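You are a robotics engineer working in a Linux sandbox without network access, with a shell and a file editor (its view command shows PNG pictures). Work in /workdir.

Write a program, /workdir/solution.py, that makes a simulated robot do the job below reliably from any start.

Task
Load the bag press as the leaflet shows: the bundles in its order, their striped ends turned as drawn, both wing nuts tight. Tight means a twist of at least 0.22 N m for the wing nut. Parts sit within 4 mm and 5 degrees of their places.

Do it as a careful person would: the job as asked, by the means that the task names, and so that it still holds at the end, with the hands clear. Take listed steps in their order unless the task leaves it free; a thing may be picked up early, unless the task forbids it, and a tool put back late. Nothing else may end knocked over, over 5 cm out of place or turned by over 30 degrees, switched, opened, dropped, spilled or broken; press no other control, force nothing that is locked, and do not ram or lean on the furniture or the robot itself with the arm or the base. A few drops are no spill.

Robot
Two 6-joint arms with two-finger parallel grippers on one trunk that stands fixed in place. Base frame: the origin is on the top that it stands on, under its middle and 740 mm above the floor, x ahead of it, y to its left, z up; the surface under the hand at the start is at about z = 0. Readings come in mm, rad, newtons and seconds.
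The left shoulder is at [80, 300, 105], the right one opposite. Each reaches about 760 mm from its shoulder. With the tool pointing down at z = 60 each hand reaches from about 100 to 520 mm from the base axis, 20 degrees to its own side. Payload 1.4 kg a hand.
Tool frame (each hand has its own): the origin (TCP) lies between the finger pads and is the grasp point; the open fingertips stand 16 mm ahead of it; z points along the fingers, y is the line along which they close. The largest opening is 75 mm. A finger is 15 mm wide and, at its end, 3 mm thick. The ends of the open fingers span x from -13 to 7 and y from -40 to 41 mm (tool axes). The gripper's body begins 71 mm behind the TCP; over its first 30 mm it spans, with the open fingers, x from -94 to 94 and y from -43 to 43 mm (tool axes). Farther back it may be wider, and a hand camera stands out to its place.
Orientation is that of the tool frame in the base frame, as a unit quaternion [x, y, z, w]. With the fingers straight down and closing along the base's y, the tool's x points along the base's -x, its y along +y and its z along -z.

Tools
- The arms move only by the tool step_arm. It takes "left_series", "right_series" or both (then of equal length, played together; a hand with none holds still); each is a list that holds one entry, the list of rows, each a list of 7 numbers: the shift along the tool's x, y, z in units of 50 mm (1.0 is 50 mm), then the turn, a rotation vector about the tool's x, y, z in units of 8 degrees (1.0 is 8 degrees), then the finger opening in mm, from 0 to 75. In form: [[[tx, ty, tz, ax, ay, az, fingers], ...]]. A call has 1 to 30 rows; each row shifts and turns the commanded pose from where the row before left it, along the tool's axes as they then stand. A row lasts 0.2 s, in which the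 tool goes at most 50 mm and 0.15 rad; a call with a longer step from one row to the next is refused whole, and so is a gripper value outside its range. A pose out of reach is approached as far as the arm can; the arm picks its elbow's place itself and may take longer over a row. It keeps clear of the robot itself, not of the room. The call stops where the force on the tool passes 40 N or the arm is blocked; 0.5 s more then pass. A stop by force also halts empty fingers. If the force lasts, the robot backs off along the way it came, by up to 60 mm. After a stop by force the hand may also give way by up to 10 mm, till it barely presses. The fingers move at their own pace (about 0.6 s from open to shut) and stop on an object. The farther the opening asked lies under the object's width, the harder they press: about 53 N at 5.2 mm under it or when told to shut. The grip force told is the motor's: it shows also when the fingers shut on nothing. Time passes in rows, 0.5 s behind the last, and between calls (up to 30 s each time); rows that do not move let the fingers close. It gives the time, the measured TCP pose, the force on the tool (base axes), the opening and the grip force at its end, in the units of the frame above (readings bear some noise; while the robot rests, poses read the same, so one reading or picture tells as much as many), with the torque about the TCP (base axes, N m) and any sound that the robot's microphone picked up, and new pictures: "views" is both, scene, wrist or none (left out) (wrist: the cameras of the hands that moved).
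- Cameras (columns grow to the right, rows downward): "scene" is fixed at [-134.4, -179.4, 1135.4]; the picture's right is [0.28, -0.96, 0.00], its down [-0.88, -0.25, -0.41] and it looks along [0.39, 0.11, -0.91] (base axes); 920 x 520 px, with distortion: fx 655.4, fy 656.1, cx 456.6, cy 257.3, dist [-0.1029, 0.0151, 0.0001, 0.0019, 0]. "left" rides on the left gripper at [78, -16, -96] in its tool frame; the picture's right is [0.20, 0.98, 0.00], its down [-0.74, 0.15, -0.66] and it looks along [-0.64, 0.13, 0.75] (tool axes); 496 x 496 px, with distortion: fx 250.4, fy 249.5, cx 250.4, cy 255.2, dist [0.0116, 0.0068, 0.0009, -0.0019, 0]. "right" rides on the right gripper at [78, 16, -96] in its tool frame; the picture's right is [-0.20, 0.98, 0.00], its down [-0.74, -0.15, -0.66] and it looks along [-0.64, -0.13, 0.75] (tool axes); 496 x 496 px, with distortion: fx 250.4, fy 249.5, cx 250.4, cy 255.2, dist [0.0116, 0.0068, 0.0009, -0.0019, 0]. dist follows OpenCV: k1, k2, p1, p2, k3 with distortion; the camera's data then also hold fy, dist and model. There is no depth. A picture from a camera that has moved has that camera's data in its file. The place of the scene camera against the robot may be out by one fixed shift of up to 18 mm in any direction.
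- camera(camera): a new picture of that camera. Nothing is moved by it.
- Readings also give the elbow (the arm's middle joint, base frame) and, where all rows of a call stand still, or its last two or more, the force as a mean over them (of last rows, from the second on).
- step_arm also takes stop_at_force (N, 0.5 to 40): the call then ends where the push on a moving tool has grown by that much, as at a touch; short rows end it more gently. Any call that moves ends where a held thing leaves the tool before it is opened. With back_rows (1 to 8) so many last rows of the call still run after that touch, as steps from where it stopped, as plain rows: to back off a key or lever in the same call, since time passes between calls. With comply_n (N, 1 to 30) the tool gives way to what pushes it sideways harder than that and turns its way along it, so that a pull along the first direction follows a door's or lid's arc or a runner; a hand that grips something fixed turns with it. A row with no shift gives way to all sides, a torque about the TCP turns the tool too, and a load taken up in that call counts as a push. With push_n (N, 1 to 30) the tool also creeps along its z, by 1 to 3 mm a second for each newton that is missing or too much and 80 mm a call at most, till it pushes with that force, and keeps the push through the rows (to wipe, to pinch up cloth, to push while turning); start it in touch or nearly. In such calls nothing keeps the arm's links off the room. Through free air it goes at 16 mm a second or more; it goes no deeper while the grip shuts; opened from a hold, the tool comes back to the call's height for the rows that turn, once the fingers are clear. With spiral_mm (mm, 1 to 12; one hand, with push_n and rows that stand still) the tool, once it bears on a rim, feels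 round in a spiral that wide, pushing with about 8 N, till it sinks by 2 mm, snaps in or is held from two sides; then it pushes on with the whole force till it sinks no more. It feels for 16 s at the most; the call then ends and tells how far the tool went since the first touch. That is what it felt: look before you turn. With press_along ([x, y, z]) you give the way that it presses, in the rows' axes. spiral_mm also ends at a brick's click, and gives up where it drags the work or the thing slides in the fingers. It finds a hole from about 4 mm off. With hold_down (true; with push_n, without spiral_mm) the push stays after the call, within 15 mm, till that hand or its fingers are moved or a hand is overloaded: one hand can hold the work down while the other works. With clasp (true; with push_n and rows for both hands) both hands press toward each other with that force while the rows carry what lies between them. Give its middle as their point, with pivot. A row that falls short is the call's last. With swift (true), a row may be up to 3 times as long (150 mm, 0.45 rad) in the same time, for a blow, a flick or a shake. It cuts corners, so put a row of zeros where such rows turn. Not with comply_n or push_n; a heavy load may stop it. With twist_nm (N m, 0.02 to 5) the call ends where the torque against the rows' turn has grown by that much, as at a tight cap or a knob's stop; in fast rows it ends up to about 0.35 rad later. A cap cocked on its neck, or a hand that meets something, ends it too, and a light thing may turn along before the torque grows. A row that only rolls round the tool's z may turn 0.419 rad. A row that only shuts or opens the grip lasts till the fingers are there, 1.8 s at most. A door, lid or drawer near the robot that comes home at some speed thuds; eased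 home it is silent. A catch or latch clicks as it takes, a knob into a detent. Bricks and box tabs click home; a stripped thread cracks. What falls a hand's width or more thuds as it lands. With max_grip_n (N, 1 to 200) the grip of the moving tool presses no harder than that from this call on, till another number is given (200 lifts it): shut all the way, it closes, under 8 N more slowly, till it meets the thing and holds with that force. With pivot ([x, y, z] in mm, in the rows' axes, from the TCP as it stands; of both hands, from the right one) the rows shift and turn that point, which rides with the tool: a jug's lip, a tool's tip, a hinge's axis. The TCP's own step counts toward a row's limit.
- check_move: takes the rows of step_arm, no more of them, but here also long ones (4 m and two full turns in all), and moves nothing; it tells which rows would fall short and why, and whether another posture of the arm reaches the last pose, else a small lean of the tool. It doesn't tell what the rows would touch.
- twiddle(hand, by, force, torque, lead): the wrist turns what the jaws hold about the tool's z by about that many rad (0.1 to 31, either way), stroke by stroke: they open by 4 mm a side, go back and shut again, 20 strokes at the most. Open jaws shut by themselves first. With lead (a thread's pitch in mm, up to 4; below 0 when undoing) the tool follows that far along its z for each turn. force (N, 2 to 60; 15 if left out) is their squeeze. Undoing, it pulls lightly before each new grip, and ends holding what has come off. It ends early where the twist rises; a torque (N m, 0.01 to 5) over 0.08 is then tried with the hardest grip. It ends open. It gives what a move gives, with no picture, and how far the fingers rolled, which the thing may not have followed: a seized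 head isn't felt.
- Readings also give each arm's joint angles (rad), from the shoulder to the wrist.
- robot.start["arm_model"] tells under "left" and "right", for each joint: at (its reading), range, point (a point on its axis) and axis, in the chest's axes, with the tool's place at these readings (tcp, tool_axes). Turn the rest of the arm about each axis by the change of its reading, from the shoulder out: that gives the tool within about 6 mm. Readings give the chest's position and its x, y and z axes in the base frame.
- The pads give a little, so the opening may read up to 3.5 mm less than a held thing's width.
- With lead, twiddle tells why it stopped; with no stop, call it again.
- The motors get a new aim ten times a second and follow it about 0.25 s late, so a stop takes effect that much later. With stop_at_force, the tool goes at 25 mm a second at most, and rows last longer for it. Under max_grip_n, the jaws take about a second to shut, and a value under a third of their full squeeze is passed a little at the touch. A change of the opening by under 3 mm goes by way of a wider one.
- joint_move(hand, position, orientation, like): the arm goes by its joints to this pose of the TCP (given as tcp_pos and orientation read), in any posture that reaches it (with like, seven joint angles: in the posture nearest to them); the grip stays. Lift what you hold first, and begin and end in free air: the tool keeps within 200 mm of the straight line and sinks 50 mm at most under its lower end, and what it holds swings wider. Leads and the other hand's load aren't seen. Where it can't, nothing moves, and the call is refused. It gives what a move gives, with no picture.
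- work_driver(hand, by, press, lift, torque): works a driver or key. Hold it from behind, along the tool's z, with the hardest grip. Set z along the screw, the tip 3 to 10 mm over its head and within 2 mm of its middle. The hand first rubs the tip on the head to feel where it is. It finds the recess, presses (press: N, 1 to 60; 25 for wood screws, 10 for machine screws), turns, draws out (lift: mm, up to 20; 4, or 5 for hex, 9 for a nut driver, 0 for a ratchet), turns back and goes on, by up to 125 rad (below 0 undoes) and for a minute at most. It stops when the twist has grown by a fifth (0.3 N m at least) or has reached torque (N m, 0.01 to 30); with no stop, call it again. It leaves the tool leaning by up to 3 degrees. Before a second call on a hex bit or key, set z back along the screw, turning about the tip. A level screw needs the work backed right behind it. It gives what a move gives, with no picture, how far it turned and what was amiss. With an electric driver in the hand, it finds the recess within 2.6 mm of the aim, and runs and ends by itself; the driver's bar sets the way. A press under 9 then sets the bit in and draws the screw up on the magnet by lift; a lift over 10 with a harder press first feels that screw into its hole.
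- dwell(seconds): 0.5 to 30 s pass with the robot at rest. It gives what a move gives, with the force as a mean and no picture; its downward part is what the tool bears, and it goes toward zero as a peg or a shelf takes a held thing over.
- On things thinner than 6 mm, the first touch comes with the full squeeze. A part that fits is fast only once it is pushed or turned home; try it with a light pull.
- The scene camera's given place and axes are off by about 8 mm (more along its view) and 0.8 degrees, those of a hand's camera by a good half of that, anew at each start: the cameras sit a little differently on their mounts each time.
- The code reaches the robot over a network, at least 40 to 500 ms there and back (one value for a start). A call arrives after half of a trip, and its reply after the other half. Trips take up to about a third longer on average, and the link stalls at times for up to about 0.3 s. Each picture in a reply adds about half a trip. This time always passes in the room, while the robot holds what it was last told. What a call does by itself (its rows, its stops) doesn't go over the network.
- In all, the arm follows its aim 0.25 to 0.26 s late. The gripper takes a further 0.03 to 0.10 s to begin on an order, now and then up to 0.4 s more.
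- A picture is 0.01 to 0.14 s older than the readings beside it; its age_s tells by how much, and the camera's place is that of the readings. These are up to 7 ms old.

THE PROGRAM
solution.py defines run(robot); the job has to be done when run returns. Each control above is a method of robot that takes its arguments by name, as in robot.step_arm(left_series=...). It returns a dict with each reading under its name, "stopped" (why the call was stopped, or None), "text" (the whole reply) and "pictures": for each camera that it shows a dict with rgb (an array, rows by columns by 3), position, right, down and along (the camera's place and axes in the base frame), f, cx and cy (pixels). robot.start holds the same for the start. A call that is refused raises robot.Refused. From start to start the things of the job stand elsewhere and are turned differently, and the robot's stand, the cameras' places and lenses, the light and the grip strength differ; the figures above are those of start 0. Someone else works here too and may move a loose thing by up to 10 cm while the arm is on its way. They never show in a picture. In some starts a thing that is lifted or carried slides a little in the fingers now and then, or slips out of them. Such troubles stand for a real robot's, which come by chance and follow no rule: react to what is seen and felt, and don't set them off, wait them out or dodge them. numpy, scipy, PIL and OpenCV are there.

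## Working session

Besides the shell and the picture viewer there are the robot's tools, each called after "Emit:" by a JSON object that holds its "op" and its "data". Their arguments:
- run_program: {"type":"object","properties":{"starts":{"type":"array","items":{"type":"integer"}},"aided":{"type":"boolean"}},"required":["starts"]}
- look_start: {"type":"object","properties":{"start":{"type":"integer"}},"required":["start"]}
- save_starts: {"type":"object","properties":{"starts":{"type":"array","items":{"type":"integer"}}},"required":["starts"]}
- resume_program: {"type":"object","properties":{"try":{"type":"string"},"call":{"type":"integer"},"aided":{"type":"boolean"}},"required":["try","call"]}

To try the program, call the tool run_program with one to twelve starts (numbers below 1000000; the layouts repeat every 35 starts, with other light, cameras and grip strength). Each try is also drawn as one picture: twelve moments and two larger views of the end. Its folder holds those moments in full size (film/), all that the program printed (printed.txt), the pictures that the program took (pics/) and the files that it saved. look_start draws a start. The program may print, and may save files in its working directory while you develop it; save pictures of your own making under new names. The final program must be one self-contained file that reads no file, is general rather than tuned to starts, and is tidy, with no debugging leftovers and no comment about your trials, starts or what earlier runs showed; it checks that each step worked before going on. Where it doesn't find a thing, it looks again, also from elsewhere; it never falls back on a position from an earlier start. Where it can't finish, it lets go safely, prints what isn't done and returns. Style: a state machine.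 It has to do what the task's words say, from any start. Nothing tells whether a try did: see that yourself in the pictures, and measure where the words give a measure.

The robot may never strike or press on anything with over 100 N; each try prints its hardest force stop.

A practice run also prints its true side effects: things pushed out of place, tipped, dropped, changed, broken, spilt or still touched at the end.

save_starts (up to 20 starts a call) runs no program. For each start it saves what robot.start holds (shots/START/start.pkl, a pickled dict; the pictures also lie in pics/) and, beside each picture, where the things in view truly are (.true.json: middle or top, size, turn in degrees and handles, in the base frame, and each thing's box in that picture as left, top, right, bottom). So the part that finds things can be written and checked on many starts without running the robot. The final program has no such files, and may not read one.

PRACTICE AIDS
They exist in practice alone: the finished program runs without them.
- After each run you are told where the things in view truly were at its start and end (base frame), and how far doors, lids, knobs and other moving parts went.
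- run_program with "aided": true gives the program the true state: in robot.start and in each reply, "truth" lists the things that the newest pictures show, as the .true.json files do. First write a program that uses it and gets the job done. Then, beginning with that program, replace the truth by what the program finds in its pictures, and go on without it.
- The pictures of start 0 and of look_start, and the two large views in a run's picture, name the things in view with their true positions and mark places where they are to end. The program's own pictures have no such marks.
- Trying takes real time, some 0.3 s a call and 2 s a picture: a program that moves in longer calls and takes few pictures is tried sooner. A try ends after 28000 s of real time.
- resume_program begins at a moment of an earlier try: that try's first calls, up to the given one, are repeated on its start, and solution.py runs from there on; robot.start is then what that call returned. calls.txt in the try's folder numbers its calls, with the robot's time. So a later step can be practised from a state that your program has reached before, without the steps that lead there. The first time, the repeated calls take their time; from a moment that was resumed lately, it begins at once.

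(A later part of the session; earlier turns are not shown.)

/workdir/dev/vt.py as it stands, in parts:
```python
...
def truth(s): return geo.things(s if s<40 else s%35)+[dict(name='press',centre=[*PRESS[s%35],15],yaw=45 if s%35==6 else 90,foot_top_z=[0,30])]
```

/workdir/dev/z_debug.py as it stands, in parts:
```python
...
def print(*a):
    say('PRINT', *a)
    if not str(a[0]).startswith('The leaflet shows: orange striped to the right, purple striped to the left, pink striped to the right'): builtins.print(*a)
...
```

```bash
cd /workdir && sed -n 321,610p src/h_job.py; cat dev/z_debug.py
```

```text
            arm.creep(goal[None], within=2.)
            if self.all_as_it_was():
                return self.take
        arm.line(shift(z=hover[2, 3] - arm.tool[2, 3]) @ arm.tool)
        return self.plan

    def grips(self, hold):
        width, kind = self.arm.reading('gripper_width'), self.part.kind
        return (WIDTH[kind] if self.part.long else span(kind, hold)) - 6 < width < span(kind, hold) + 3

    def take(self):
        """Shut the fingers on the part and lift it, away from whatever it may touch."""
        arm, part = self.arm, self.part
        arm.grip(0)
        if not self.grips(self.carry.hold):
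            raise Setback('the fingers missed the part')
        self.world.pinch(part, arm.side)
        self.origin = Space(self.world, arm.side).way_off(part, span(part.kind, part.hold)) @ part.pose
        self.visits['bring'] = 0
        arm.line(*shift(z=[8, HOVER]) @ self.origin @ part.hold)
        self.look(part, scene=part.long)
        return self.bring

    def way(self, heights):
        """The tool's poses that hold the part at these heights over its goal."""
        return self.offset @ self.carry.at(heights) @ self.part.hold

    def bring(self):
        """Carry the part to over its goal, as it now lies in the fingers; if it will not do so, back to where it lay."""
        arm, part, hold = self.arm, self.part, self.part.hold
        space, carry = Space(self.world, arm.side), self.carry
        if carry.final:
            (_, carry), = ways_to_seat(space, part.kind, self.seat, hold[None])
        if carry is None or self.visits['bring'] > 3:
            carry = Carry(space, hold, self.origin, final=False)
        self.carry, self.offset = carry, np.eye(4)
        arm.travel(arm.model.upward(arm.model.joints(self.way(carry.top)), HEADROOM * carry.final)[-1])
        self.look(part, scene=part.long)
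        if not carry.final:
            return self.lower
        if np.greater(gap(hold, part.hold), (4, 2.5 * DEG)).any():
            return self.bring
        arm.swing(arm.model.joints(self.way(carry.top)))
        if part.kind == 'bundle':
            return self.lower
        self.look(part, scene=part.long)
        return self.thread

    def press_down(self, z):
        """Command the part down to the height z, whatever it meets on the way."""
        tools = self.way(np.linspace(self.part.pose[2, 3], z, 5))
        self.arm.shove(tools[[1, 2, 3, 4, 4]] @ inv(tools[0]))

    def sinks_to(self, z):
        """Press the part down to the height z.  Returns whether each of its holes follows."""
        part = self.part
        self.press_down(z)
        self.look(part, scene=part.long)
        return apply(part.pose, [(x * part.long, 0, 0) for x in pair(ROD_X)])[:, 2].max() < z + 3.8

    def passes(self, ledge, hops):
        """Feel the part past a ledge: where it stands on it, lift it and try a little aside.  Returns whether it is past."""
        depths = [ledge - 6] if self.part.kind == 'nut' else [ledge - 6, max(ledge - 14, self.seat[2, 3] - 1)]
        for self.offset in shift(*hops.T) @ self.offset:
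            tools = self.way(ledge + np.array([7, 4, 2.5, 1]))
            self.arm.line(tools[0], step=5)
            self.arm.creep(tools)
            if all(self.sinks_to(z) for z in depths):
                return True
        return False

    def thread(self):
        """Work the part onto the rods' tops, and over the step where their threads end."""
        part = self.part
        for ledge, reach in ((ROD_TOP, 1.), (THREAD_END, 0.7)):
            if ledge > self.seat[2, 3] and not self.passes(ledge, HOPS * reach * (1.6 if part.long else 1)):
                self.visits['bring'] += 2
                raise Setback(f'the {part} does not go onto the rods')
        return self.start_nut if part.kind == 'nut' else self.lower

    def lower(self):
        """Bring the part down onto what is to bear it."""
        arm, part, carry = self.arm, self.part, self.carry
        z, aimed = carry.goal[2, 3], part.kind == 'bundle' and carry.final
        if part.pose[2, 3] > z + 12:
            heights = np.linspace(min(part.pose[2, 3], carry.top), z + (20 if aimed else 8), 6)[1:]
            arm.line(*self.way(heights), step=12, stop_at_force=20 if carry.final else 35)
        if aimed:
            self.look(part, scene=True)
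            arm.line(self.way(z + 8), step=6)
            arm.creep(self.way(z + np.array([8, 5, 2, -0.5])))
        else:
            self.press_down(z - 1)
        if carry.final and abs(part.pose[2, 3] - z) > 3:
            raise Setback(f'the {part} does not come to rest at its height')
        return self.release

    def release(self):
        """Let go and rise."""
        arm, part, carry = self.arm, self.part, self.carry
        z, width = carry.goal[2, 3], span(part.kind, part.hold)
        tools = self.way(np.linspace(z, min(carry.top, z + 90), 5)[1:])
        self.world.place(part, flat(*part.pose[:2, 3], yaw_of(part.pose), z), ON_STACK)
        part.fitted, self.attempt = carry.final, None
        arm.grip(width + SPARE)
        arm.line(*tools, step=25)
        part.fitted &= self.look(part, scene=part.long)
        return self.inspect if carry.final else self.plan

    def inspect(self):
        """End the step.  What no rod holds, or was not plainly seen on one, is first checked from the side."""
        part, along = self.part, self.seat[:3, 0]
        if part.kind == 'bundle' or not part.fitted:
            for _ in range(3):
                shot = self.peer_at(apply(part.pose, [0, 0, HEIGHT[part.kind] + 3]), (190, 230, 270),
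                                    lambda tools, sights: 1500 * (0.5 - abs(sights @ along)), [self.arm.side])
                self.world.doubt(part, NUDGED)
                if self.world.see(shot := shot or self.shoot('scene'))[part].confirmed:
                    break
            else:
                part.lose()
            part.fitted = part.pose is not None and (
                part.kind != 'bundle' or np.less(gap(part.pose, self.seat), (2.5, 3 * DEG)).all())
            if not part.fitted:
                return self.search if part.pose is None else self.plan
        if part.kind == 'nut':
            self.to_tighten = [part] + self.to_tighten + [part] * len(self.to_tighten)
        self.steps.pop(0)
        return self.next_step

    # The nuts.

    def start_nut(self):
        """Give the nut its first turn with the hand that brought it."""
        nut, opening = self.part, span('nut', self.part.hold) + SPARE
        self.axis, angles = self.seat[:2, 3], -np.arange(1, 21) * 6 * DEG
        free = Space(self.world, self.arm.side).rate(self.screwing(angles) @ self.arm.tool, shift(z=[0, 5]), opening, 'stack') > 0
        nut.fitted = True
        if count := np.argmin(np.r_[free, False]):
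            self.arm.shove(self.screwing(angles[:count]), twist_nm=0.35)
        self.let_go_of_nut(opening)
        self.arm.rise(15)
        nut.fitted = self.look(nut)
        return self.inspect

    def screwing(self, angles):
        """The motions of the nut along its thread."""
        return flat(*self.axis, angles, LEAD * angles / (2 * np.pi)) @ shift(*-self.axis)

    def let_go_of_nut(self, opening):
        nut = self.part
        self.world.place(nut, flat(*self.axis, yaw_of(nut.pose), np.clip(nut.pose[2, 3], NUT_HOME, NUT_START)), ON_STACK * [0.3, 0.3, 1, 1, 1, 15])
        self.arm.grip(opening)

    def nut_grasp(self, yaws):
        """The tool round the nut at yaws: low on the hub, or higher on the wings' tips where these lie across."""
        across = abs(wrap(yaws - yaw_of(self.part.pose), np.pi)) > 45 * DEG
        return flat(*self.axis, yaws, self.part.pose[2, 3]) @ grasp(np.where(across, WING_TIPS, HUB_TIPS), self.tilt + 0 * yaws)

    def reach_nut(self):
        """Bring the hand that turns the nut best down round it, open."""
        nut = self.part = self.to_tighten[0]
        rods = apply(self.world.press.pose, [(x, 0, 0) for x in pair(ROD_X)])[:, :2]
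        self.axis = rods[norm(rods - nut.pose[:2, 3]).argmin()]
        strokes = plan_strokes(self.spaces(nut), nut)
        if strokes is None:
            self.balked = []
            raise Setback('no hand can turn the nut')
        side, self.tilt, self.yaw_end, self.yaw_start = strokes
        self.use(side)
        self.arm.grip(AROUND_WINGS)
        self.yaw = (self.yaw_start + self.yaw_end) / 2
        tool = self.nut_grasp(np.array(self.yaw))
        self.attempt = side, self.arm.model.upward(self.arm.model.joints(tool), 15)[-1]
        self.arm.travel(self.attempt[1])
        self.arm.line(tool, step=6)
        return self.regrip

    def regrip(self):
        """See how the wings stand, swing back as far as a grip on the hub or on the wings' tips allows, and shut."""
        arm, nut = self.arm, self.part
        self.look(nut)
        yaws = np.arange(self.yaw_start, self.yaw_end, -DEG)
        askew = abs(wrap(yaws - yaw_of(nut.pose), np.pi))
        yaw = yaws[((askew < 20 * DEG) | (askew > 83 * DEG)).argmax()]
        tools = self.nut_grasp(np.linspace(self.yaw, yaw, int(abs(yaw - self.yaw) / 0.125) + 2)[1:])
        arm.relax()
        arm.run(arm.model.joints(tools))
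        arm.relax()
        self.yaw = yaw
        arm.grip(0)
        if not self.grips(inv(nut.pose) @ tools[-1]):
            self.world.doubt(nut, [0, 0, 0, 0, 0, 0.4])
            raise Setback('the fingers missed the nut')
        self.world.place(nut, nut.pose, ON_STACK, arm.side)
        return self.stroke

    def turn_nut(self, angles, **options):
        before = self.arm.tool
        reply = self.arm.shove(self.screwing(angles), **options)
        self.yaw += yaw_of(self.arm.tool @ inv(before))
        return reply

    def stroke(self):
        """Turn the nut clockwise as far as the arm reaches, or till the twist rises."""
        rows = int((self.yaw - self.yaw_end) / (6 * DEG)) + 1
        if self.turn_nut(np.linspace(0, self.yaw_end - self.yaw, rows + 1)[1:], twist_nm=0.35)['stopped']:
            return self.tighten
        self.let_go_of_nut(AROUND_WINGS)
        return self.regrip

    def tighten(self):
        """Go on in small steps till the twist is well over what is asked, and let go without turning back."""
        arm, nut = self.arm, self.part
        while arm.reading('ft_torque')[2] < TIGHT_READING and self.yaw > self.yaw_end:
            self.turn_nut(np.array([-1, -2, -2]) * DEG)
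        tight = arm.reading('ft_torque')[2] >= TIGHT_READING
        self.let_go_of_nut(AROUND_WINGS)
        if not tight:
            return self.regrip
        self.look(nut)
        if nut.pose[2, 3] > NUT_HOME + 2:
            raise Setback('the nut sticks before it is down')
        arm.rise(15)
        self.to_tighten.pop(0)
        return self.next_step

    # Trouble and the end.

    def get_clear(self):
        """Open the fingers, if they are shut, and rise."""
        arm, part = self.arm, self.part
        if arm.opening == 0:
            arm.grip(span(part.kind, self.carry.hold) + SPARE if self.steps else AROUND_WINGS)
        arm.rise(min(HOVER, 260 - arm.tool[2, 3]))

    def recover(self):
        """Get clear, work out where the part is, and take up the step again."""
        arm, part = self.arm, self.part
        self.note(self.robot.dwell(seconds=1))
        if arm.load and not part.fitted and self.grips(part.hold):
            arm.rise(self.carry.top - part.pose[2, 3])
            return self.bring
        if arm.load and part.fitted:
            self.let_go_of_nut(0)
        if arm.load:
            self.last_seen, seat = part.pose[:3, 3], self.seat
            if norm(self.last_seen[:2] - seat[:2, 3]) < 30:
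                self.world.place(part, flat(*seat[:2, 3], yaw_of(part.pose), seat[2, 3]), ON_STACK * [2, 2, 1, 1, 1, 5])
                self.get_clear()
                return self.inspect
            part.lose()
        else:
            self.balk()
        self.get_clear()
        if not self.steps:
            return self.begin if self.steps is None else self.next_step if part is None else self.reach_nut
        if part and part.fitted:
            return self.inspect
        if part:
            part.lose()
        return self.search

    def give_up(self):
        """Set down what is held, get clear as far as may be, and say what is left undone."""
        def set_down():
            if (part := self.arm.load) and not part.fitted:
                self.arm.line(shift(z=-part.pose[2, 3]) @ self.arm.tool, stop_at_force=10)

        def leave():
            if self.arm.load:
                self.arm.load.lose()
            self.park(self.arm.side)

        for move in (set_down, self.get_clear, leave):
            with contextlib.suppress(Setback, self.robot.Refused):
                move()
        print('Not done:', 'the whole job' if self.steps is None else ', '.join([*map(str, self.steps), 'tighten the nuts']))

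    def finish(self):
        for side in (self.arm.side, other(self.arm.side)):
            self.park(side)
        print('The press is loaded and both nuts are tight.')


def run(robot):
    Job(robot).run()


# ---- development harness ----
import time, pickle, traceback, builtins
np.set_printoptions(precision=1, suppress=True, linewidth=200)
OUT = open('out.txt', 'w'); TRUTH = {}; LAST = [0]; RESUME = None; COUNT = [0]; SHOWN = []
KIND = {'press board': 'board', 'top beam': 'beam', 'spacer sleeve': 'sleeve', 'thick washer': 'washer', 'wing nut': 'nut', 'blotting paper ream': 'ream'}
def say(*a): builtins.print(*a, file=OUT, flush=True)
def print(*a):
    say('PRINT', *a)
    if not str(a[0]).startswith('The leaflet shows: orange striped to the right, purple striped to the left, pink striped to the right'): builtins.print(*a)
def overlay(w, shot):
    im = (255 * (np.clip(shot.rgb[..., ::-1], 0, 255) / 255) ** .8).astype(np.uint8).copy()
    th = [t for t in w.things if t.pose is not None]
    if th:
        z = np.zeros(len(w.cov)); o, p, a, t = w.outlines(shot, th, z)
        if len(o):
            for u in shot.project(apply(w.in_view(shot, th, z)[o], p[:, None])[:, 0]): cv2.circle(im, tuple((u * 8).round().astype(int).tolist()), 5, (0, 0, 255), -1, cv2.LINE_AA, 3)
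    return im
_note, _see, _find, _shoot, _run = Job.note, World.see, World.find, Job.shoot, Arm.run
def note(s, r):
    return _note(s, r)
class Counted:
    def __init__(s, robot): s.robot, s.start, s.Refused = robot, robot.start, robot.Refused; COUNT[0] = 1
    def __getattr__(s, name):
        def f(**kw):
            COUNT[0] += 1; r = getattr(s.robot, name)(**kw)
            if name != 'camera': LAST[0] = COUNT[0] - 1
            if r.get('truth') and r.get('pictures'): TRUTH[name == 'camera' and kw['camera']] = TRUTH['now'] = r['truth']
            return r
        return f
def shoot(s, camera):
    x = _shoot(s, camera); x.n = COUNT[0] - 1; dump(s.world, x); return x
def dump(w, shot): pickle.dump(dict(world_state(w), camera=shot.camera, sj=shot.joints, so=shot.opening), open(f'w{shot.n:04d}.pkl', 'wb'))
def see(w, shot, things=None):
    if things is None: dump(w, shot)
    before = {t: (t.hold if t.hand else t.pose) for t in w.things}; g = _see(w, shot, things)
    if things is None:
        o = []
        for t, a in g.items():
            if a.length > 20 and (not a.confirmed or t is JOB[0].part) and t.edge_noise < 1:
                o.append(f'{str(t)[:3]}{"!" if a.refuted else "" if a.confirmed else "?"}({a.length:.0f},{a.found:.2f},{a.bare:.2f})')
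        t = JOB[0].part; d = ''
        if t and before.get(t) is not None and t.pose is not None:
            d = untwist(before[t] @ inv(t.hold) if t.hand else inv(before[t]) @ t.pose) * [1, 1, 1, 57, 57, 57]
            d = f'{d} sd {np.sqrt(np.diag(w.cov)[w.block[t]].clip(0)) * [1, 1, 1, 57, 57, 57]}'
        say('   see', shot.n, shot.camera, sum(a.confirmed for a in g.values()), *o, d)
        cv2.imwrite(f'v{shot.n:04d}.jpg', overlay(w, shot))
    return g
_fif = World.find_in_fingers
def fif(w, shot, t):
    h = t.hold; ok = _fif(w, shot, t); d = untwist(h @ inv(t.hold)) * [1, 1, 1, 57, 57, 57]
    if not ok or abs(d).max() > 1e-6: say('   SLID' if ok else '   UNSEEN', shot.n, d)
    return ok
World.find_in_fingers = fif
def find(w, shots, t, *a):
    ok = _find(w, shots, t, *a)
    if not ok or JOB[0].steps: say('   find', t, len(shots), t.pose[:2, 3] if ok else None)
    return ok
def arun(a, postures, **kw):
    try: return _run(a, postures, **kw)
    finally:
        r = a.job.reply; t = a.load
        say('     .', COUNT[0] - 1, a.side[0], len(postures), 'at', (t.pose if t else a.tool)[:3, 3], 'lag', a.tool[:3, 3] - a.model.tool(np.array(postures[-1]))[:3, 3], 'F', np.array(a.reading('force')), 'Mz', a.reading('ft_torque')[2], 'w', a.reading('gripper_width'), r['stopped'] or '')
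Job.note, World.see, World.find, Job.shoot, Arm.run = note, see, find, shoot, arun
def rel(job, t):
    """the part in the press frame: estimated, and true if aided"""
    e = untwist(inv(job.world.press.pose) @ t.pose) * [1, 1, 1, 57, 57, 57]
    c = [x for x in TRUTH.get('now', []) if KIND.get(x['name'], x['name']) == str(t)]
    c = min(c, key=lambda x: norm(np.array(x['centre']) - t.pose[:3, 3])) if c else None
    return f'{t} {t.pose[:3, 3]} rel {e}' + (f' true {c["centre"]} {c["yaw"]} {c["tilt"]} {c["foot_top_z"][0]}' if c else '')
def traced(name, f):
    def g(s):
        t = s.part
        say(name.upper(), COUNT[0] - 1, 't', s.reply['t'], 'cpu %.0f' % time.process_time(), rel(s, t) if t and t.pose is not None else '')
        if name == 'approach': c = s.carry; say('   carry', c.side, c.final, untwist(inv(DOWN) @ c.hold) * [1, 1, 1, 57, 57, 57], c.goal[:3, 3], 'roll %.0f' % (c.roll / DEG))
        if name == 'next_step': snapshot(s, name)
        return f(s)
    g.__name__ = name; return g
def world_state(w):
    return dict(errors=w.errors.copy(), cov=w.cov.copy(), joints=dict(w.joints), things=[(t.pose, t.hand, t.hold, t.fitted) for t in w.things])
def snapshot(s, name):
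    pickle.dump(dict(world_state(s.world), state=name, steps=[(x.name, x.seat) for x in s.steps], tight=[s.world.things.index(t) for t in s.to_tighten], side=s.arm.side,
                     arms={k: (a.command, a.opening) for k, a in s.arms.items()}), open(f's{LAST[0]:04d}.pkl', 'wb'))
def restore(s, d):
    w = s.world; w.errors, w.cov, w.joints = d['errors'], d['cov'], d['joints']
    for t, x in zip(w.things, d['things']): t.pose, t.hand, t.hold, t.fitted = x
    s.steps = [Step(*x) for x in d['steps']]; s.to_tighten = [w.things[k] for k in d['tight']]; s.arm = s.arms[d['side']]
    for k, a in s.arms.items(): a.command, a.opening = d['arms'][k]
    s.shots = [s.shoot('scene')]; s.begin = s.next_step
for _n in 'begin survey calibrate read_leaflet search next_step plan approach descend take bring thread lower release inspect start_nut reach_nut regrip stroke tighten recover give_up finish'.split():
    if hasattr(Job, _n): setattr(Job, _n, traced(_n, getattr(Job, _n)))
JOB = []
def run(robot):
    JOB.append(Job(Counted(robot)))
    try:
        if RESUME:
            import base64, zlib
            COUNT[0] = RESUME[0] + 1; restore(JOB[0], pickle.loads(zlib.decompress(base64.b64decode(RESUME[1]))))
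        JOB[0].run()
    except Exception:
        say(traceback.format_exc()); builtins.print('CRASH', traceback.format_exc()[-300:])
    builtins.print('t', JOB[0].reply['t'], 'cpu %.0f' % time.process_time())
```

```bash
cd /workdir && ls runs | tail -22; cat dev/lg.py; cat dev/summ.py; python dev/lg.py 037_start3 460 520 'APPROACH|carry|see|Setback|PLAN|find' | cut -c1-220 | head -50
```

```text
034_start3
034_start32
034_start4
034_start6
035_start13
035_start14
035_start17
035_start19
035_start33
035_start5
035_start7
035_start8
037_start10
037_start11
037_start117
037_start15
037_start22
037_start3
037_start33
037_start37
037_start7
037_start9
import sys,re,glob
d=sorted(glob.glob(f'/workdir/runs/{sys.argv[1]}*'),key=len)[0]; a,b=int(sys.argv[2]),int(sys.argv[3]); n=0
for l in open(d+'/out.txt'):
    m=re.match(r'\s*(?:[A-Z_]+|\.|see) (\d+) ',l)
    if m and not l.startswith('   find'): n=int(m[1])
    if a<=n<=b and (len(sys.argv)<5 or re.search(sys.argv[4],l)):
        l=re.sub(r' t [\d.]+ cpu \d+','',l); l=re.sub(r'; the commanded.*','',l); l=re.sub(r' sd \[.*','',l); l=re.sub(r'\s+',' ',l).replace('[ ','[').replace(' ]',']')
        print(l[:170])
import sys,re,glob
for r in sys.argv[1:]:
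  for d in sorted(glob.glob(f'/workdir/runs/{r}*'),key=lambda d:int(d.split('start')[1])):
    L=open(d+'/out.txt').read().split('\n'); out=[]; st=None; hops=0; strokes=0; cur=''
    for l in L:
        m=re.match(r'([A-Z_]+) (\d+) t ([\d.]+)',l)
        if m:
            if st=='THREAD': cur+=f'h{hops}'
            st=m[1]; hops=0; t=m[3]
            if st=='STROKE': strokes+=1
            if st=='SEARCH': cur+='S'
            if st=='RECOVER': cur+=f'!{m[2]}'
            if st=='TIGHTEN': cur+='T'
            if st=='NEXT_STEP': out.append(cur+(f'n{strokes}' if strokes else '')); cur=''; strokes=0
        if l.startswith('   carry'): cur+=l.split()[1][0].upper() if 'True' in l else l.split()[1][0]
        if st=='THREAD' and re.match(r'     \. \d+ \w 5 ',l): hops+=1
    print(d.split('/')[-1][4:].replace('start',''),t,' '.join(x or '-' for x in out),cur)
 see 460 left 8 pre?(493,0.29,0.00) sle(91,0.61,0.00) [-0. 0. 0. -0. -0. 0.] 
 see 464 left 8 pre?(316,0.28,0.00) sle(194,0.64,0.00) [-0.6 -0.5 -0.1 0. -0. 0.] 
PLAN 464 
 see 466 scene 11 pur?(84,0.04,0.00) boa?(180,0.18,0.00) 
 find sleeve 1 None 
 see 469 right 9 bea?(338,0.48,0.00) 
 find sleeve 1 [383.4 75.1] 
PLAN 469 
APPROACH 469 sleeve [383.4 75.1 -0.] rel [-29.6 56.3 -0.1 -0. 0. 111.1] true [387.0, 79.0, 15.0] 32.0 0 0.0 
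 carry left False [-5.1 -1.8 -35.4 9.1 5.7 19.5] [460. -35. 0.] roll 0 
 see 472 left 5 [-0. 0. 0. -0. -0. 0.] 
 find sleeve 1 None 
PLAN 472 
 see 474 scene 11 pur?(87,0.07,0.00) boa?(180,0.20,0.00) 
 find sleeve 1 None 
 see 477 left 7 
 find sleeve 1 [384.2 74.5] 
PLAN 477 sleeve [384.2 74.5 -0.] rel [-29. 57.1 -0.1 -0. -0. -32.3] true [387.0, 79.0, 15.0] 32.0 0 0.0 
APPROACH 477 sleeve [384.2 74.5 -0.] rel [-29. 57.1 -0.1 -0. -0. -32.3] true [387.0, 79.0, 15.0] 32.0 0 0.0 
 carry left False [2.7 4.7 -35.4 10.2 -8. -119.3] [425. -70. 0.] roll 0 
 see 480 left 5 [-0. -0. 0. -0. 0. -0.] 
 find sleeve 1 None 
PLAN 480 
 see 482 scene 11 pur?(87,0.04,0.00) boa?(180,0.20,0.00) 
 find sleeve 1 None 
 see 484 right 6 
 find sleeve 1 [383.8 74.8] 
PLAN 484 sleeve [383.8 74.8 -0.] rel [-29.3 56.8 -0.1 -0. -0. -61.1] true [387.0, 79.0, 15.0] 32.0 0 0.0 
APPROACH 484 sleeve [383.8 74.8 -0.] rel [-29.3 56.8 -0.1 -0. -0. -61.1] true [387.0, 79.0, 15.0] 32.0 0 0.0 
 carry left False [5.1 1.8 -35.4 8. -12.9 -158.9] [460. -35. 0.] roll 0 
 see 487 left 4 [-0. -0. 0. 0. 0. 0.] 
 find sleeve 1 None 
PLAN 487 
 see 489 scene 11 pur?(87,0.07,0.00) boa?(180,0.22,0.00) 
 find sleeve 1 None 
 see 491 right 10 ora?(166,0.23,0.00) boa?(290,0.31,0.00) 
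 find sleeve 1 None 
 see 495 left 9 ora?(42,0.18,0.00) pur?(75,0.10,0.00) pin?(44,0.46,0.00) 
 find sleeve 1 [383.6 75.9] 
PLAN 495 sleeve [383.6 75.9 -0.] rel [-30.5 56.5 -0.1 0. -0. -164.4] true [387.0, 79.0, 15.0] 32.0 0 0.0 
APPROACH 495 sleeve [383.6 75.9 -0.] rel [-30.5 56.5 -0.1 0. -0. -164.4] true [387.0, 79.0, 15.0] 32.0 0 0.0 
 carry left False [0.3 -1.9 -35.4 -3.5 2.9 99.4] [215. 70. 0.] roll 0 
 see 498 left 4 [0. 0. 0. -0. 0. 0.] 
 find sleeve 1 None 
PLAN 498 
 see 500 scene 11 pur?(94,0.07,0.00) boa?(180,0.16,0.00) 
 find sleeve 1 None 
 see 502 right 8 
 find sleeve 1 None 
 see 504 right 8 ora?(168,0.13,0.00) pur?(199,0.29,0.00) pin?(196,0.15,0.00) sle?(80,0.48,0.00) 
```

```bash
cd /workdir && cat dev/fake.py dev/replay.py dev/z_ov.py dev/fakeall.sh dev/mk.sh; cat dev/vt.py
```

```text
"""Kinematic stand-in: the real state machine with perfect sight."""
from vt import *
from h_job import *
import h_job, traceback
class Refused(Exception): pass
def reading(side,q):
    sign=-1 if side=='left' else 1
    return [sign*q[0],q[1],0,q[2],q[3],sign*q[4]+np.pi/2,sign*q[5]]
class Fake:
    Refused=Refused
    def __init__(s):
        s.T={k:FOOT[k]@links(np.array([0,.43,1.3,1.4,0,0.]))[-1] for k in SIDES}; s.w={k:75. for k in SIDES}; s.t=0; s.job=None; s.mz=0; s.start=s.reply(); s.worst=(99,)
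    def reply(s,stopped=None):
        r=dict(t=s.t,stopped=stopped)
        for k in SIDES:
            q=joints_for(inv(FOOT[k])@s.T[k]); r.update({k+'_joint angles':reading(k,q),k+'_tcp_pos':s.T[k][:3,3],k+'_gripper_width':s.w[k],k+'_ft_torque':[0,0,s.mz],k+'_force':[0,0,0]})
        return r
    def dwell(s,seconds): return s.reply()
    def step_arm(s,**kw):
        side='left' if 'left_series' in kw else 'right'; rows=kw[side+'_series'][0]; j=s.job; Q=[]
        for r in rows:
            assert norm(np.array(r[:3]))<=1 and norm(np.array(r[3:6]))*8*DEG<=.15,r
            s.T[side]=s.T[side]@twist(np.array(r[:6])*ROW_UNITS); s.t+=.2; Q.append(joints_for(inv(FOOT[side])@s.T[side]))
        s.t+=.8; o=rows[-1][6]
        if o: s.w[side]=o; s.mz=0
        elif s.w[side]>0 and j.part: s.w[side]=float(span(j.part.kind,inv(j.part.pose)@s.T[side]))-1
        if j.world.press.pose is not None:
            sp=Space(j.world,side,j.part); c=sp.clearance(np.array(Q),s.w[side],support='stack').min()
            if c<s.worst[0]: s.worst=(round(float(c),1),s.state,str(j.part))
        if 'twist_nm' in kw and j.part.pose[2,3]<NUT_HOME+.3: s.mz=1; return s.reply('twist')
        return s.reply()
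class Dummy: pass
def setup(w,s):
    left=list(w.things)
    for t in truth(s):
        th=next((x for x in left if str(x)==name(t)),None)
        if th: left.remove(th); th.pose=true_pose(t)
    if w.press.pose[:2,1]@w.press.pose[:2,3]<0: w.press.pose=w.press.pose@spin(2,np.pi)
def play(s,verbose=False):
    f=Fake(); j=f.job=Job(f); log=[]; views=[0]
    def shoot(c): views[0]+=1; return Dummy()
    j.shoot=shoot; j.look=lambda *a,**k:True; j.find_missing=lambda shots:setup(j.world,s) if j.world.press.pose is None else None
    World.see=lambda w,shot,things=None:dict.fromkeys(w.things,Sighting(100,1,0)); World.find_mount=lambda *a:None; World.tell_ends=lambda *a:None
    def bare(p): return (p[...,0]>60)&(p[...,0]<640)&(abs(p[...,1])<620)
    j.is_bare=bare
    h_job.read_panel=lambda w,shot,band:[('orange',True),('purple',False),('pink',True)][int(norm(DRAWN_BANDS-band).argmin())]
    h_job.print=lambda *a:None if a[0].startswith(('The leaflet shows','The press is')) else log.append(' ['+' '.join(a)+'] ')
    for n in 'begin survey calibrate read_leaflet search next_step plan approach descend take bring thread lower release inspect start_nut reach_nut regrip stroke tighten recover give_up finish'.split():
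        def wrapd(n,g):
            def h():
                f.state=n
                if verbose: print(n,j.part,j.part and j.part.pose is not None and j.part.pose[:3,3])
                if n=='calibrate': log.append('v%d/%d '%tuple(sum(k==x for k,_ in j.viewed) for x in SIDES))
                if n=='approach': log.append((j.carry.side[0].upper() if j.carry.final else j.carry.side[0]))
                if n=='next_step': log.append(' ')
                if n=='stroke': log.append('.')
                if n=='search': log.append('S')
                return g()
            h.__name__=n; return h
        setattr(j,n,wrapd(n,getattr(j,n)))
    t0=time.process_time()
    try: j.run()
    except Exception: log.append(traceback.format_exc()[-700:])
    import re
    print(s,re.sub(r'\.{2,}',lambda m:'n%d'%len(m[0]),re.sub(r'( \[Setback[^]]*\] S?)\1+',r'\1*',''.join(log)))[:260],'t%d cpu%d'%(f.t,time.process_time()-t0),f.worst,flush=True)
    return j
if __name__=='__main__':
    for s in sys.argv[1:]: play(int(s))
from vt import *
from h_job import *
import glob
def rundir(r): return sorted(glob.glob(f"/workdir/runs/{r}*"),key=len)[0] if not r.startswith('/') else r
def world_of(d):
    w=World(); w.errors,w.cov,w.joints=d['errors'],d['cov'],d['joints']
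    for t,x in zip(w.things,d['things']): t.pose,t.hand,t.hold,t.fitted=x
    return w
def picfile(r,n):
    cams=[int(l.split()[0]) for l in open(f'{r}/calls.txt') if l.split()[-1]=='camera']
    files=sorted((f for f in glob.glob(f'{r}/pics/*.png') if '/000_' not in f),key=lambda f:int(f.split('/')[-1].split('_')[0]))
    return files[len(files)-len(cams)+cams.index(n)]
def load(r,n):
    r=rundir(r); d=pickle.load(open(f'{r}/w{n:04d}.pkl','rb')); c=d['camera']; f=picfile(r,n); assert c in f,(c,f)
    p=json.load(open(f[:-3]+'json')); p['rgb']=cv2.imread(f)[...,::-1]
    import d_pictures; old=d_pictures.read_joints; d_pictures.read_joints=lambda reply,side:d['sj'][side]
    sh=Shot(p,c,{k+'_gripper_width':v for k,v in d['so'].items()}); d_pictures.read_joints=old
    return world_of(d),sh
from vt import *
from h_job import *
def overlay(w, shot, th=None):
    im = (255 * (np.clip(shot.rgb[..., ::-1], 0, 255) / 255) ** .8).astype(np.uint8).copy()
    th = th or [t for t in w.things if t.pose is not None]
    z = np.zeros(len(w.cov)); o, p, a, t = w.outlines(shot, th, z)
    if len(o):
        for u in shot.project(apply(w.in_view(shot, th, z)[o], p[:, None])[:, 0]): cv2.circle(im, tuple((u * 8).round().astype(int).tolist()), 3, (0, 0, 255), -1, cv2.LINE_AA, 3)
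    return im
export OMP_NUM_THREADS=1; cd /workdir
python dev/fake.py $(seq 0 2 34) > tmp/f0.txt 2>&1 &
python dev/fake.py $(seq 1 2 34) > tmp/f1.txt 2>&1; wait; sort -n tmp/f0.txt tmp/f1.txt
#!/bin/bash
# mk.sh [final | resume RUN/sNNNN.pkl [extra.py] | extra.py]: build solution.py
cd /workdir
if [ "$1" = final ]; then python dev/build.py solution.py src/[a-h]_*.py
elif [ "$1" = resume ]; then
python - "$2" > tmp/resume.py <<'P'
import sys,base64,zlib,re
print('RESUME = (%d, %r)' % (int(re.search(r's(\d+)\.pkl',sys.argv[1])[1]), base64.b64encode(zlib.compress(open(sys.argv[1],'rb').read())).decode()))
P
python dev/build.py solution.py src/[a-h]_*.py dev/z_debug.py tmp/resume.py "${@:3}"
else python dev/build.py solution.py src/[a-h]_*.py dev/z_debug.py "$@"; fi
python -m py_compile solution.py && wc -l solution.py
import sys; sys.path[:0]=['/workdir/src','/workdir/dev']
from e_world import *
import pickle,time,json,geo
np.set_printoptions(precision=2,suppress=True,linewidth=200)
KIND={'press board':'board','top beam':'beam','spacer sleeve':'sleeve','thick washer':'washer','wing nut':'nut','blotting paper ream':'ream'}
def name(t): return KIND.get(t['name'],t['name'])
def true_pose(t):
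    P=flat(*t['centre'][:2],t['yaw']*DEG,t['foot_top_z'][0])
    return P@spin(2,np.pi/2)@shift(-96) if t['name']=='leaflet' else P
def nearest(th,truth,T=None):
    T=th.pose if T is None else T
    c=[true_pose(t) for t in truth if name(t)==str(th)]
    if not c: return None
    P=min(c,key=lambda P:norm(P[:3,3]-T[:3,3])); per={'bundle':2*np.pi,'leaflet':2*np.pi,'sleeve':1e-9,'washer':1e-9}.get(th.kind,np.pi)
    return np.r_[T[:3,3]-P[:3,3],np.degrees(wrap(yaw_of(T)-yaw_of(P),per))]
PAL={1<<k:c for k,c in enumerate([(0,90,0),(220,220,220),(30,30,30),(100,200,230),(30,70,130),(0,120,255),(200,0,130),(200,130,255),(0,255,255)])}
def labels(shot):
    lut=np.zeros((1024,3),np.uint8)
    for k,c in PAL.items(): lut[k]=c
    return lut[shot.tones]
def overlay(w,shot,sc=1,things=None):
    im=cv2.resize((255*(np.clip(shot.rgb[...,::-1],0,255)/255)**.8).astype(np.uint8),None,fx=sc,fy=sc,interpolation=cv2.INTER_CUBIC)
    th=[t for t in things or w.things if t.pose is not None]
    if th:
        z=np.zeros(len(w.cov)); o,p,a,t=w.outlines(shot,th,z); uv=shot.project(apply(w.in_view(shot,th,z)[o],p[:,None])[:,0])
        for u in uv: cv2.circle(im,tuple((((u+.5)*sc-.5)*8).round().astype(int).tolist()),5,(0,0,255),-1,cv2.LINE_AA,3)
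    return im
def sheet(ims,n,out='/workdir/tmp/a.png'):
    h=max(i.shape[0] for i in ims); w=max(i.shape[1] for i in ims); ims=[cv2.copyMakeBorder(i,0,h-i.shape[0],0,w-i.shape[1],0) for i in ims]
    while len(ims)%n: ims.append(ims[0]*0)
    cv2.imwrite(out,np.vstack([np.hstack(ims[i:i+n]) for i in range(0,len(ims),n)]))

PRESS={k:c for c,ks in {(330,0):(0,2,7,12,14,15,21,22,26,30,31,32,34),(330,50):(1,3,16),(330,100):(8,11,20,25),(330,150):(28,),(330,200):(23,),(330,-100):(9,17,27),(330,-200):(13,33),(330,-300):(18,),(280,-50):(5,24),(280,0):(19,),(280,50):(10,),(280,100):(29,),(230,0):(4,),(375,120):(6,)}.items() for k in ks}
def truth(s): return geo.things(s if s<40 else s%35)+[dict(name='press',centre=[*PRESS[s%35],15],yaw=45 if s%35==6 else 90,foot_top_z=[0,30])]
```

```bash
cd /workdir && python dev/summ.py 037; python dev/lg.py 037_start33 300 345 | cut -c1-200 | head -70
```

```text
3 833.0 - L Rh9 L Rh5 lL Rh5 lLh4 SlSlSlSlSlSlSr
7 1866.4 - L R!113SRh5 lL SRh18!487Rh5!540!543h7 lL Rh4 Lh4 Lh5 Lh2 Rh2 Lh5 Rh1 Tn24 Tn23 Tn1 
9 1872.7 - lLLLLlLllRSR Rh4 rR Rh4 rR Rh4 Lh4!560 Rh4 Rh4!658 Rh2 Lh1 Rh1 Tn24 Tn23 Tn1 
10 18.6  !2!4!6!8!10!12!14!16!18!20
11 1732.3 - L!70SL lRh9 L Lh5 L Rh5 Lh5 Rh4 L!544SLh4 Lh5 Lh1 Rh1 Tn24 Tn23 Tn1 
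15 1799.7 - L R!111SRh4 lL Rh6 L Rh5 Lh4 SRSRSL!489SL!503SL!522SRSLh5 Lh2 R!640SRh2 Lh1 Rh1 Tn25 Tn18 Tn1 
22 1474.5 - LlL Rh5 llL Rh4 L Rh4 Lh4 Lh5 Lh2 Rh7 Rh1 Rh1 Tn24 Tn23 Tn1 
33 864.7 - R Rh4 l!192SllR Rh4 R!329SRL!387!395SL!416!422!427!432L!458!461!464
37 16.6  !2!4!6!8!10!12!14!16!18!20
117 1481.3 - L Rh4 lL Rh5 lL Rh5 Lh5 Rh5!476 Lh2 Rh2 Lh1 Rh1 Tn20 Tn18 Tn1 
 . 300 r 2 at [327.6 -194.2 143.1] lag [-0.9 0.1 -0.5] F [3.8 1.2 1.7] Mz 0.0 w 52.8 
 . 301 r 2 at [327.2 -195.7 142.4] lag [-1.2 -0.1 -0.9] F [2.4 1.3 0.3] Mz -0.03 w 52.8 
 . 302 r 2 at [328.5 -194.5 143.7] lag [-0.9 1. -0.3] F [-3. -0.8 -2.5] Mz -0.01 w 52.8 
 . 303 r 2 at [328.8 -197. 143.1] lag [0.3 -0.3 -0.3] F [-3.2 0.1 -2.8] Mz -0.01 w 52.8 
 . 304 r 2 at [328.3 -195.9 143.6] lag [0.8 -0.5 0.1] F [2.1 1.5 0.1] Mz -0.02 w 52.8 
 . 305 r 2 at [326.7 -196.4 142.6] lag [-0.2 -1.4 -0.3] F [2.9 0.8 1.7] Mz -0.03 w 52.8 
 . 306 r 2 at [327.6 -195.9 140.8] lag [0. -1.4 0.7] F [-0.5 -0.2 1.2] Mz 0.04 w 52.8 
 . 307 r 2 at [327.1 -195.9 139.] lag [-0.6 -1.7 0.9] F [1.5 0.5 0.8] Mz -0.01 w 52.8 
 . 308 r 2 at [328. -195. 137.8] lag [-0.2 -1. 1.5] F [-0.5 -1.5 0.6] Mz 0.01 w 52.8 
 . 309 r 5 at [327.2 -195.7 129.2] lag [-0.7 -1.6 0.5] F [2. 1. 1.1] Mz 0.0 w 52.8 
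 see 310 right 6 boa(385,1.00,0.00) [-0. -0. -0.1 0. -0.1 0.] 
 see 311 scene 13 ora?(64,0.34,0.00) boa(115,0.84,0.00) [-0.1 -0. 0. 0. -0. 0.] 
 . 312 r 5 at [327.9 -195.4 121.9] lag [0.1 -1.4 0.5] F [0.7 -0.2 0.8] Mz 0.0 w 52.8 
 see 313 right 6 boa(373,0.97,0.00) [-0. -0. 0. 0. -0. -0.] 
 see 314 scene 13 ora?(64,0.36,0.00) boa(112,0.83,0.00) [0.1 -0. 0. 0. 0. -0.] 
LOWER 314 board [328. -195.3 121.9] rel [-0.3 0.3 121.9 -0.2 -0.3 -179.] true [330.0, -201.0, 127.0] 90.0 0 122.0 
 . 315 r 5 at [327.4 -195.9 89.] lag [-0.3 -0.3 2.] F [0. 0. 1.3] Mz -0.03 w 52.8 
 . 316 r 5 at [327.1 -196. 78.3] lag [-0.7 -0.5 2.3] F [-1. -0.7 3.4] Mz 0.03 w 52.8 
RELEASE 316 board [327.1 -196. 78.3] rel [0.4 -0.6 78.3 -0.3 -0. -179.] true [329.0, -200.0, 55.0] -90.0 0 50.0 
 . 317 r 4 at [325.9 -142. 98.6] lag [-0.7 -0.6 2.6] F [0. -0.1 0.4] Mz -0.02 w 66.0 
 . 318 r 5 at [326.6 -140.9 189.3] lag [-0. 0.5 0.5] F [-4.1 -0.4 -4.1] Mz 0.03 w 66.0 
 see 319 right 7 boa(377,1.00,0.00) [-0.4 0.3 -0.2 0. 0.1 0.] 
 see 320 scene 12 ora?(64,0.36,0.00) pur?(54,0.20,0.00) boa(174,0.83,0.00) [0.1 0. 0. 0. 0. -0.] 
INSPECT 320 board [326.8 -196.3 78.9] rel [0.8 -0.9 78.9 0.1 -0. -179.] true [329.0, -201.0, 83.0] 90.0 0 79.0 
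NEXT_STEP 320 board [326.8 -196.3 78.9] rel [0.8 -0.9 78.9 0.1 -0. -179.] true [329.0, -201.0, 83.0] 90.0 0 79.0 
PLAN 320 
APPROACH 320 pink bundle [113.3 -132.5 -0.] rel [-65.6 -213.7 -0.1 0. -0. -30.4] true [117.0, -134.0, 10.0] -121.0 0 0.0 
 carry right True [54. 0. -22.3 -49.4 -0. -172.1] [327.7 -195.5 88.] roll 0 
 . 321 r 4 at [326.7 -141.3 189.2] lag [0.1 0.3 0.1] F [1.2 -0.6 1.1] Mz 0.03 w 63.8 
 . 322 r 4 at [140.6 -86.5 79.4] lag [0.3 -1. 2.4] F [0. 2.9 1.2] Mz 0.01 w 63.8 
 see 323 right 8 pin(557,0.98,0.00) [-0.7 -0. 0. -0. -0. -0.6] 
 see 324 scene 12 ora?(64,0.41,0.00) pur?(59,0.18,0.00) pin(94,0.68,0.00) [0.1 0. -0. -0. -0. 0.] 
DESCEND 324 pink bundle [113.6 -131.9 -0.] rel [-66.2 -213.4 -0.1 0. -0. -30.9] true [117.0, -134.0, 10.0] -121.0 0 0.0 
 . 325 r 3 at [140.7 -85.5 43.8] lag [-0.2 0. 1.4] F [0.2 -0.1 2.3] Mz 0.0 w 63.8 
 see 326 right 7 pin(646,0.99,0.00) [0.3 0.2 0. 0. -0. 0.3] 
 . 327 r 5 at [140.5 -85.7 32.1] lag [-0.4 -0. 0.7] F [0. 1.5 0.7] Mz 0.0 w 63.8 
 . 328 r 4 at [140.1 -85.1 26.3] lag [-0.8 0.6 1.6] F [0.2 -1.4 1.8] Mz 0.05 w 63.8 
 . 329 r 3 at [140. -85.2 26.2] lag [-1.3 0.8 5.] F [0.3 -1.1 1.1] Mz 0.03 w 63.8 
PRINT Setback in descend: the hand does not get down to the part 
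RECOVER 329 pink bundle [113.6 -132.2 -0.] rel [-65.9 -213.3 -0.1 0. -0. -30.6] true [117.0, -134.0, 10.0] -121.0 0 0.0 
 . 331 r 7 at [140.2 -85.2 80.6] lag [-0.9 1.3 2.] F [0. -0.4 -2.9] Mz -0.01 w 63.8 
SEARCH 331 
 . 332 r 4 at [174. -518.2 275.8] lag [0.2 -2.5 -2.4] F [1.1 -1.7 3.3] Mz -0.01 w 63.8 
 see 333 scene 11 ora?(64,0.36,0.00) pur?(59,0.24,0.00) 
 find pink bundle 1 None 
 find pink bundle 1 None 
 . 334 l 4 at [161.1 515.5 271.3] lag [-0.6 0.5 -0.6] F [-1.4 0.6 -0.7] Mz -0.01 w 75.0 
 . 335 l 4 at [155.4 -87.7 129.1] lag [-1.8 -0.5 0.7] F [1.6 -2.6 0.7] Mz -0.05 w 75.0 
 see 336 left 4 pre?(177,0.40,0.00) 
 find pink bundle 1 [113.5 -132.1] 
PLAN 336 pink bundle [113.5 -132.1 -0.] rel [-66. -213.4 -0.1 0. -0. -30.5] true [117.0, -134.0, 10.0] -121.0 0 0.0 
APPROACH 336 pink bundle [113.5 -132.1 -0.] rel [-66. -213.4 -0.1 0. -0. -30.5] true [117.0, -134.0, 10.0] -121.0 0 0.0 
 carry right True [55.6 0. -22.5 -37.2 -0. -175.2] [327.7 -195.5 88.] roll 0 
 . 337 l 4 at [162.4 514.3 273.1] lag [0.8 -0.9 1.2] F [0.1 2.8 1.6] Mz -0.03 w 75.0 
 . 338 r 4 at [139.6 -84.3 81.3] lag [-1.7 -0.3 3.8] F [1.1 1.7 2.7] Mz -0.02 w 63.8 
 see 339 right 8 pin(582,0.98,0.00) [0. 0.1 -0. -0. -0. -0.3] 
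 see 340 scene 12 ora?(64,0.43,0.00) pur?(59,0.21,0.00) pin(91,0.66,0.00) [0. -0. -0. -0. -0. 0.] 
DESCEND 340 pink bundle [113.6 -132.2 -0.] rel [-65.8 -213.3 -0.1 0. -0. -30.8] true [117.0, -134.0, 10.0] -121.0 0 0.0 
 . 341 r 3 at [139.5 -82.7 46.] lag [-2.1 1.5 3.4] F [-0.8 -0.4 2.2] Mz -0.03 w 63.8 
 see 342 right 7 pin(673,0.96,0.00) [0.1 -0.3 0. 0. 0. 0.1] 
 . 343 r 2 at [140.6 -84.8 41.2] lag [-2.4 0.6 2.1] F [-0.1 -0.2 0.6] Mz 0.03 w 63.8 
 . 344 r 2 at [142.2 -84.2 41.8] lag [-1.5 0.5 1.4] F [-1.5 -2.2 -1.2] Mz -0.04 w 63.8 
 . 345 r 5 at [141.6 -83.5 33.2] lag [-1.5 1.2 2.3] F [-0.2 0.1 2.] Mz -0.02 w 63.8 
```

```bash
cd /workdir && python dev/lg.py 037_start33 346 466 'APPROACH|carry|TAKE|SLID|UNSEEN|Setback|BRING|\. 3(4[6-9]|5[0-9]) ' | cut -c1-170 | head -60; ls runs/037_start33 | grep -v '^[wvs]0'; python - <<'P'
import sys; sys.path.insert(0,'dev')
from vt import *
for t in truth(33): print(t['name'],t['centre'],t['yaw'])
P
```

```text
 . 346 r 4 at [141.4 -83.5 25.2] lag [-1.4 1.5 1.6] F [0.2 0.2 1.9] Mz 0.0 w 63.8 
 . 347 r 2 at [141.1 -83.7 22.9] lag [-1.7 1.6 2.1] F [0.8 0.2 1.9] Mz 0.03 w 63.8 
TAKE 348 pink bundle [112.9 -132.5 0.] rel [-65.6 -213.9 -0. 0. -0. -30.4] true [117.0, -134.0, 10.0] -121.0 0 0.0 
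 . 349 r 4 at [141.5 -83.1 22.5] lag [0.7 1.8 1.7] F [1.9 0. 0.] Mz 0.02 w 51.3 
 . 350 r 5 at [111.4 -131.4 54.7] lag [-0.9 0.6 -0.3] F [-0.1 -1.5 -5.1] Mz 0.01 w 51.3 
 SLID 351 [-7.9 0.6 -16.4 -0.5 16.2 0.2] 
BRING 352 pink bundle [116.1 -125.2 37.6] rel [-72.8 -210.6 37.5 3.5 16.2 -30.5] true [119.0, -129.0, 47.0] -121.0 17 12.0 
 . 353 r 4 at [115.4 -124.4 54.2] lag [2.8 6.5 0.7] F [-2.6 -3.4 -5.9] Mz -0.04 w 51.3 
 SLID 354 [-5.3 0.3 -14.2 -0. 13.1 0.2] 
 . 356 r 7 at [112.2 -136.3 10.9] lag [-0.7 -3.4 2.3] F [-0.2 -1.1 1.1] Mz 0.01 w 51.3 
 . 357 r 5 at [107.1 -143.8 3.7] lag [-5.1 -10.4 4.9] F [-1.2 -0.2 3.3] Mz -0.07 w 51.3 
 . 358 r 4 at [136.2 -91.8 25.8] lag [-5.8 -11.4 4.7] F [0.4 -1. -0.9] Mz 0.0 w 64.2 
 . 359 r 4 at [143. -75.9 77.7] lag [0.9 4.4 -2.1] F [-0.1 -0.5 -2.4] Mz -0.03 w 64.2 
APPROACH 361 pink bundle [106.8 -144.7 0.1] rel [-53.2 -220.2 0.1 -0. -0. -30.3] true [110.0, -146.0, 10.0] -120.0 0 0.0 
 carry left True [37.6 0. -21.8 0. -39.8 0.] [327.6 -195.3 88.] roll 4 
TAKE 378 pink bundle [106.4 -145.8 0.] rel [-52.2 -220.6 -0. -0.1 -0.1 -30.1] true [110.0, -146.0, 10.0] -120.0 0 0.0 
 SLID 381 [-4.4 0.9 -8. -0.3 13.5 -0.8] 
BRING 382 pink bundle [110.4 -129.7 34.7] rel [-68.3 -216.4 34.7 2.6 16.3 -29.9] true [114.0, -134.0, 45.0] -120.0 16 10.0 
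 UNSEEN 384 [0. 0. 0. 0. 0. 0.] 
PRINT Setback in lower: the arm fell short 
BRING 389 pink bundle [101.3 -154.7 30.3] rel [-43.4 -225.8 30.3 -0.9 -1.6 -30.6] true [113.0, -138.0, 48.0] -119.0 20 8.0 
 UNSEEN 391 [0. 0. 0. 0. 0. 0.] 
PRINT Setback in release: the arm fell short 
APPROACH 399 pink bundle [106.4 -158.2 -0.] rel [-39.9 -220.8 -0. 0. -0. -29.] true [108.0, -159.0, 10.0] -121.0 0 0.0 
 carry left True [37.6 0. -21.8 0. -39.8 0.] [327.6 -195.3 88.] roll 4 
TAKE 412 pink bundle [104.5 -157.9 -0.] rel [-40.1 -222.7 -0. 0. -0. -31.1] true [108.0, -159.0, 10.0] -121.0 0 0.0 
 UNSEEN 415 [-0. 0. 0. 0. 0. 0.] 
PRINT Setback in take: the pink bundle lies askew in the fingers 
BRING 418 pink bundle [107.5 -152.5 194.] rel [-45.6 -219.6 194. 0.2 0.4 -30.8] true [111.0, -147.0, 41.0] -121.0 16 6.0 
 UNSEEN 421 [-0. 0. 0. 0. 0. 0.] 
PRINT Setback in bring: the pink bundle lies askew in the fingers 
BRING 424 pink bundle [322.7 -188.5 218.4] rel [-6.9 -4.9 218.4 5.2 -3.5 -0.4] true [326.0, -181.0, 209.0] -87.0 35 148.0 
 UNSEEN 426 [-0. 0. 0. 0. 0. 0.] 
PRINT Setback in bring: the pink bundle lies askew in the fingers 
BRING 429 pink bundle [324.4 -191.7 221.1] rel [-3.7 -3.2 221.1 5.9 -3.9 -0.3] true [329.0, -184.0, 212.0] -86.0 34 150.0 
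 UNSEEN 431 [-0. 0. 0. 0. 0. 0.] 
PRINT Setback in bring: the pink bundle lies askew in the fingers 
BRING 434 pink bundle [323.6 -190.8 215.7] rel [-4.6 -4. 215.7 5.6 -3.2 -0.3] true [329.0, -183.0, 205.0] -86.0 35 143.0 
 UNSEEN 436 [-0. 0. 0. 0. 0. 0.] 
APPROACH 443 pink bundle [99.6 -169.4 -0.1] rel [-29. -227.7 -0.1 -0. -0. -31.1] true [104.0, -170.0, 10.0] -120.0 0 0.0 
 carry left True [37.6 0. -21.8 0. -39.8 0.] [327.6 -195.6 88.] roll 4 
TAKE 453 pink bundle [99.7 -169. -0.2] rel [-29.4 -227.6 -0.3 -0.1 -0.1 -30.4] true [104.0, -170.0, 10.0] -120.0 0 0.0 
 SLID 456 [-5.4 0.5 -8.7 -0.1 15.9 -0.] 
BRING 457 pink bundle [105.9 -152.8 31.2] rel [-45.5 -221.2 31.2 3.5 19.1 -29.5] true [108.0, -157.0, 41.0] -120.0 19 1.0 
PRINT Setback in bring: the arm fell short 
BRING 460 pink bundle [135.2 -192.7 74.8] rel [-5.2 -192.4 74.7 7.5 -4.4 -24.9] true [108.0, -157.0, 41.0] -120.0 19 1.0 
PRINT Setback in bring: the arm fell short 
BRING 463 pink bundle [130.2 -190.7 69.8] rel [-7.3 -197.3 69.8 7.3 -3.3 -26.7] true [108.0, -157.0, 41.0] -120.0 19 1.0 
PRINT Setback in bring: the arm fell short 
BRING 466 pink bundle [125.5 -187.6 65.5] rel [-10.5 -202. 65.4 6.9 -2.9 -27.4] true [108.0, -157.0, 41.0] -120.0 19 1.0 
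calls.txt
film
film.png
out.txt
pics
printed.txt
solution.py
orange bundle [393.0, 118.0, 10.0] -174.0
press board [326.0, -434.0, 5.0] 180.0
purple bundle [256.0, 289.0, 10.0] -152.0
press board [324.0, -531.0, 5.0] 8.0
pink bundle [117.0, -134.0, 10.0] -121.0
top beam [295.0, -634.0, 9.0] 1.0
spacer sleeve [471.0, -305.0, 15.0] 103.0
spacer sleeve [244.0, -357.0, 15.0] -105.0
thick washer [495.0, -35.0, 4.0] -32.0
thick washer [241.0, -124.0, 4.0] -102.0
wing nut [411.0, -108.0, 13.0] 87.0
wing nut [414.0, -279.0, 13.0] -97.0
leaflet [623.0, -292.0, 133.0] -85.0
blotting paper ream [650.0, 240.0, 15.0] -88.0
press [330, -200, 15] 90
```

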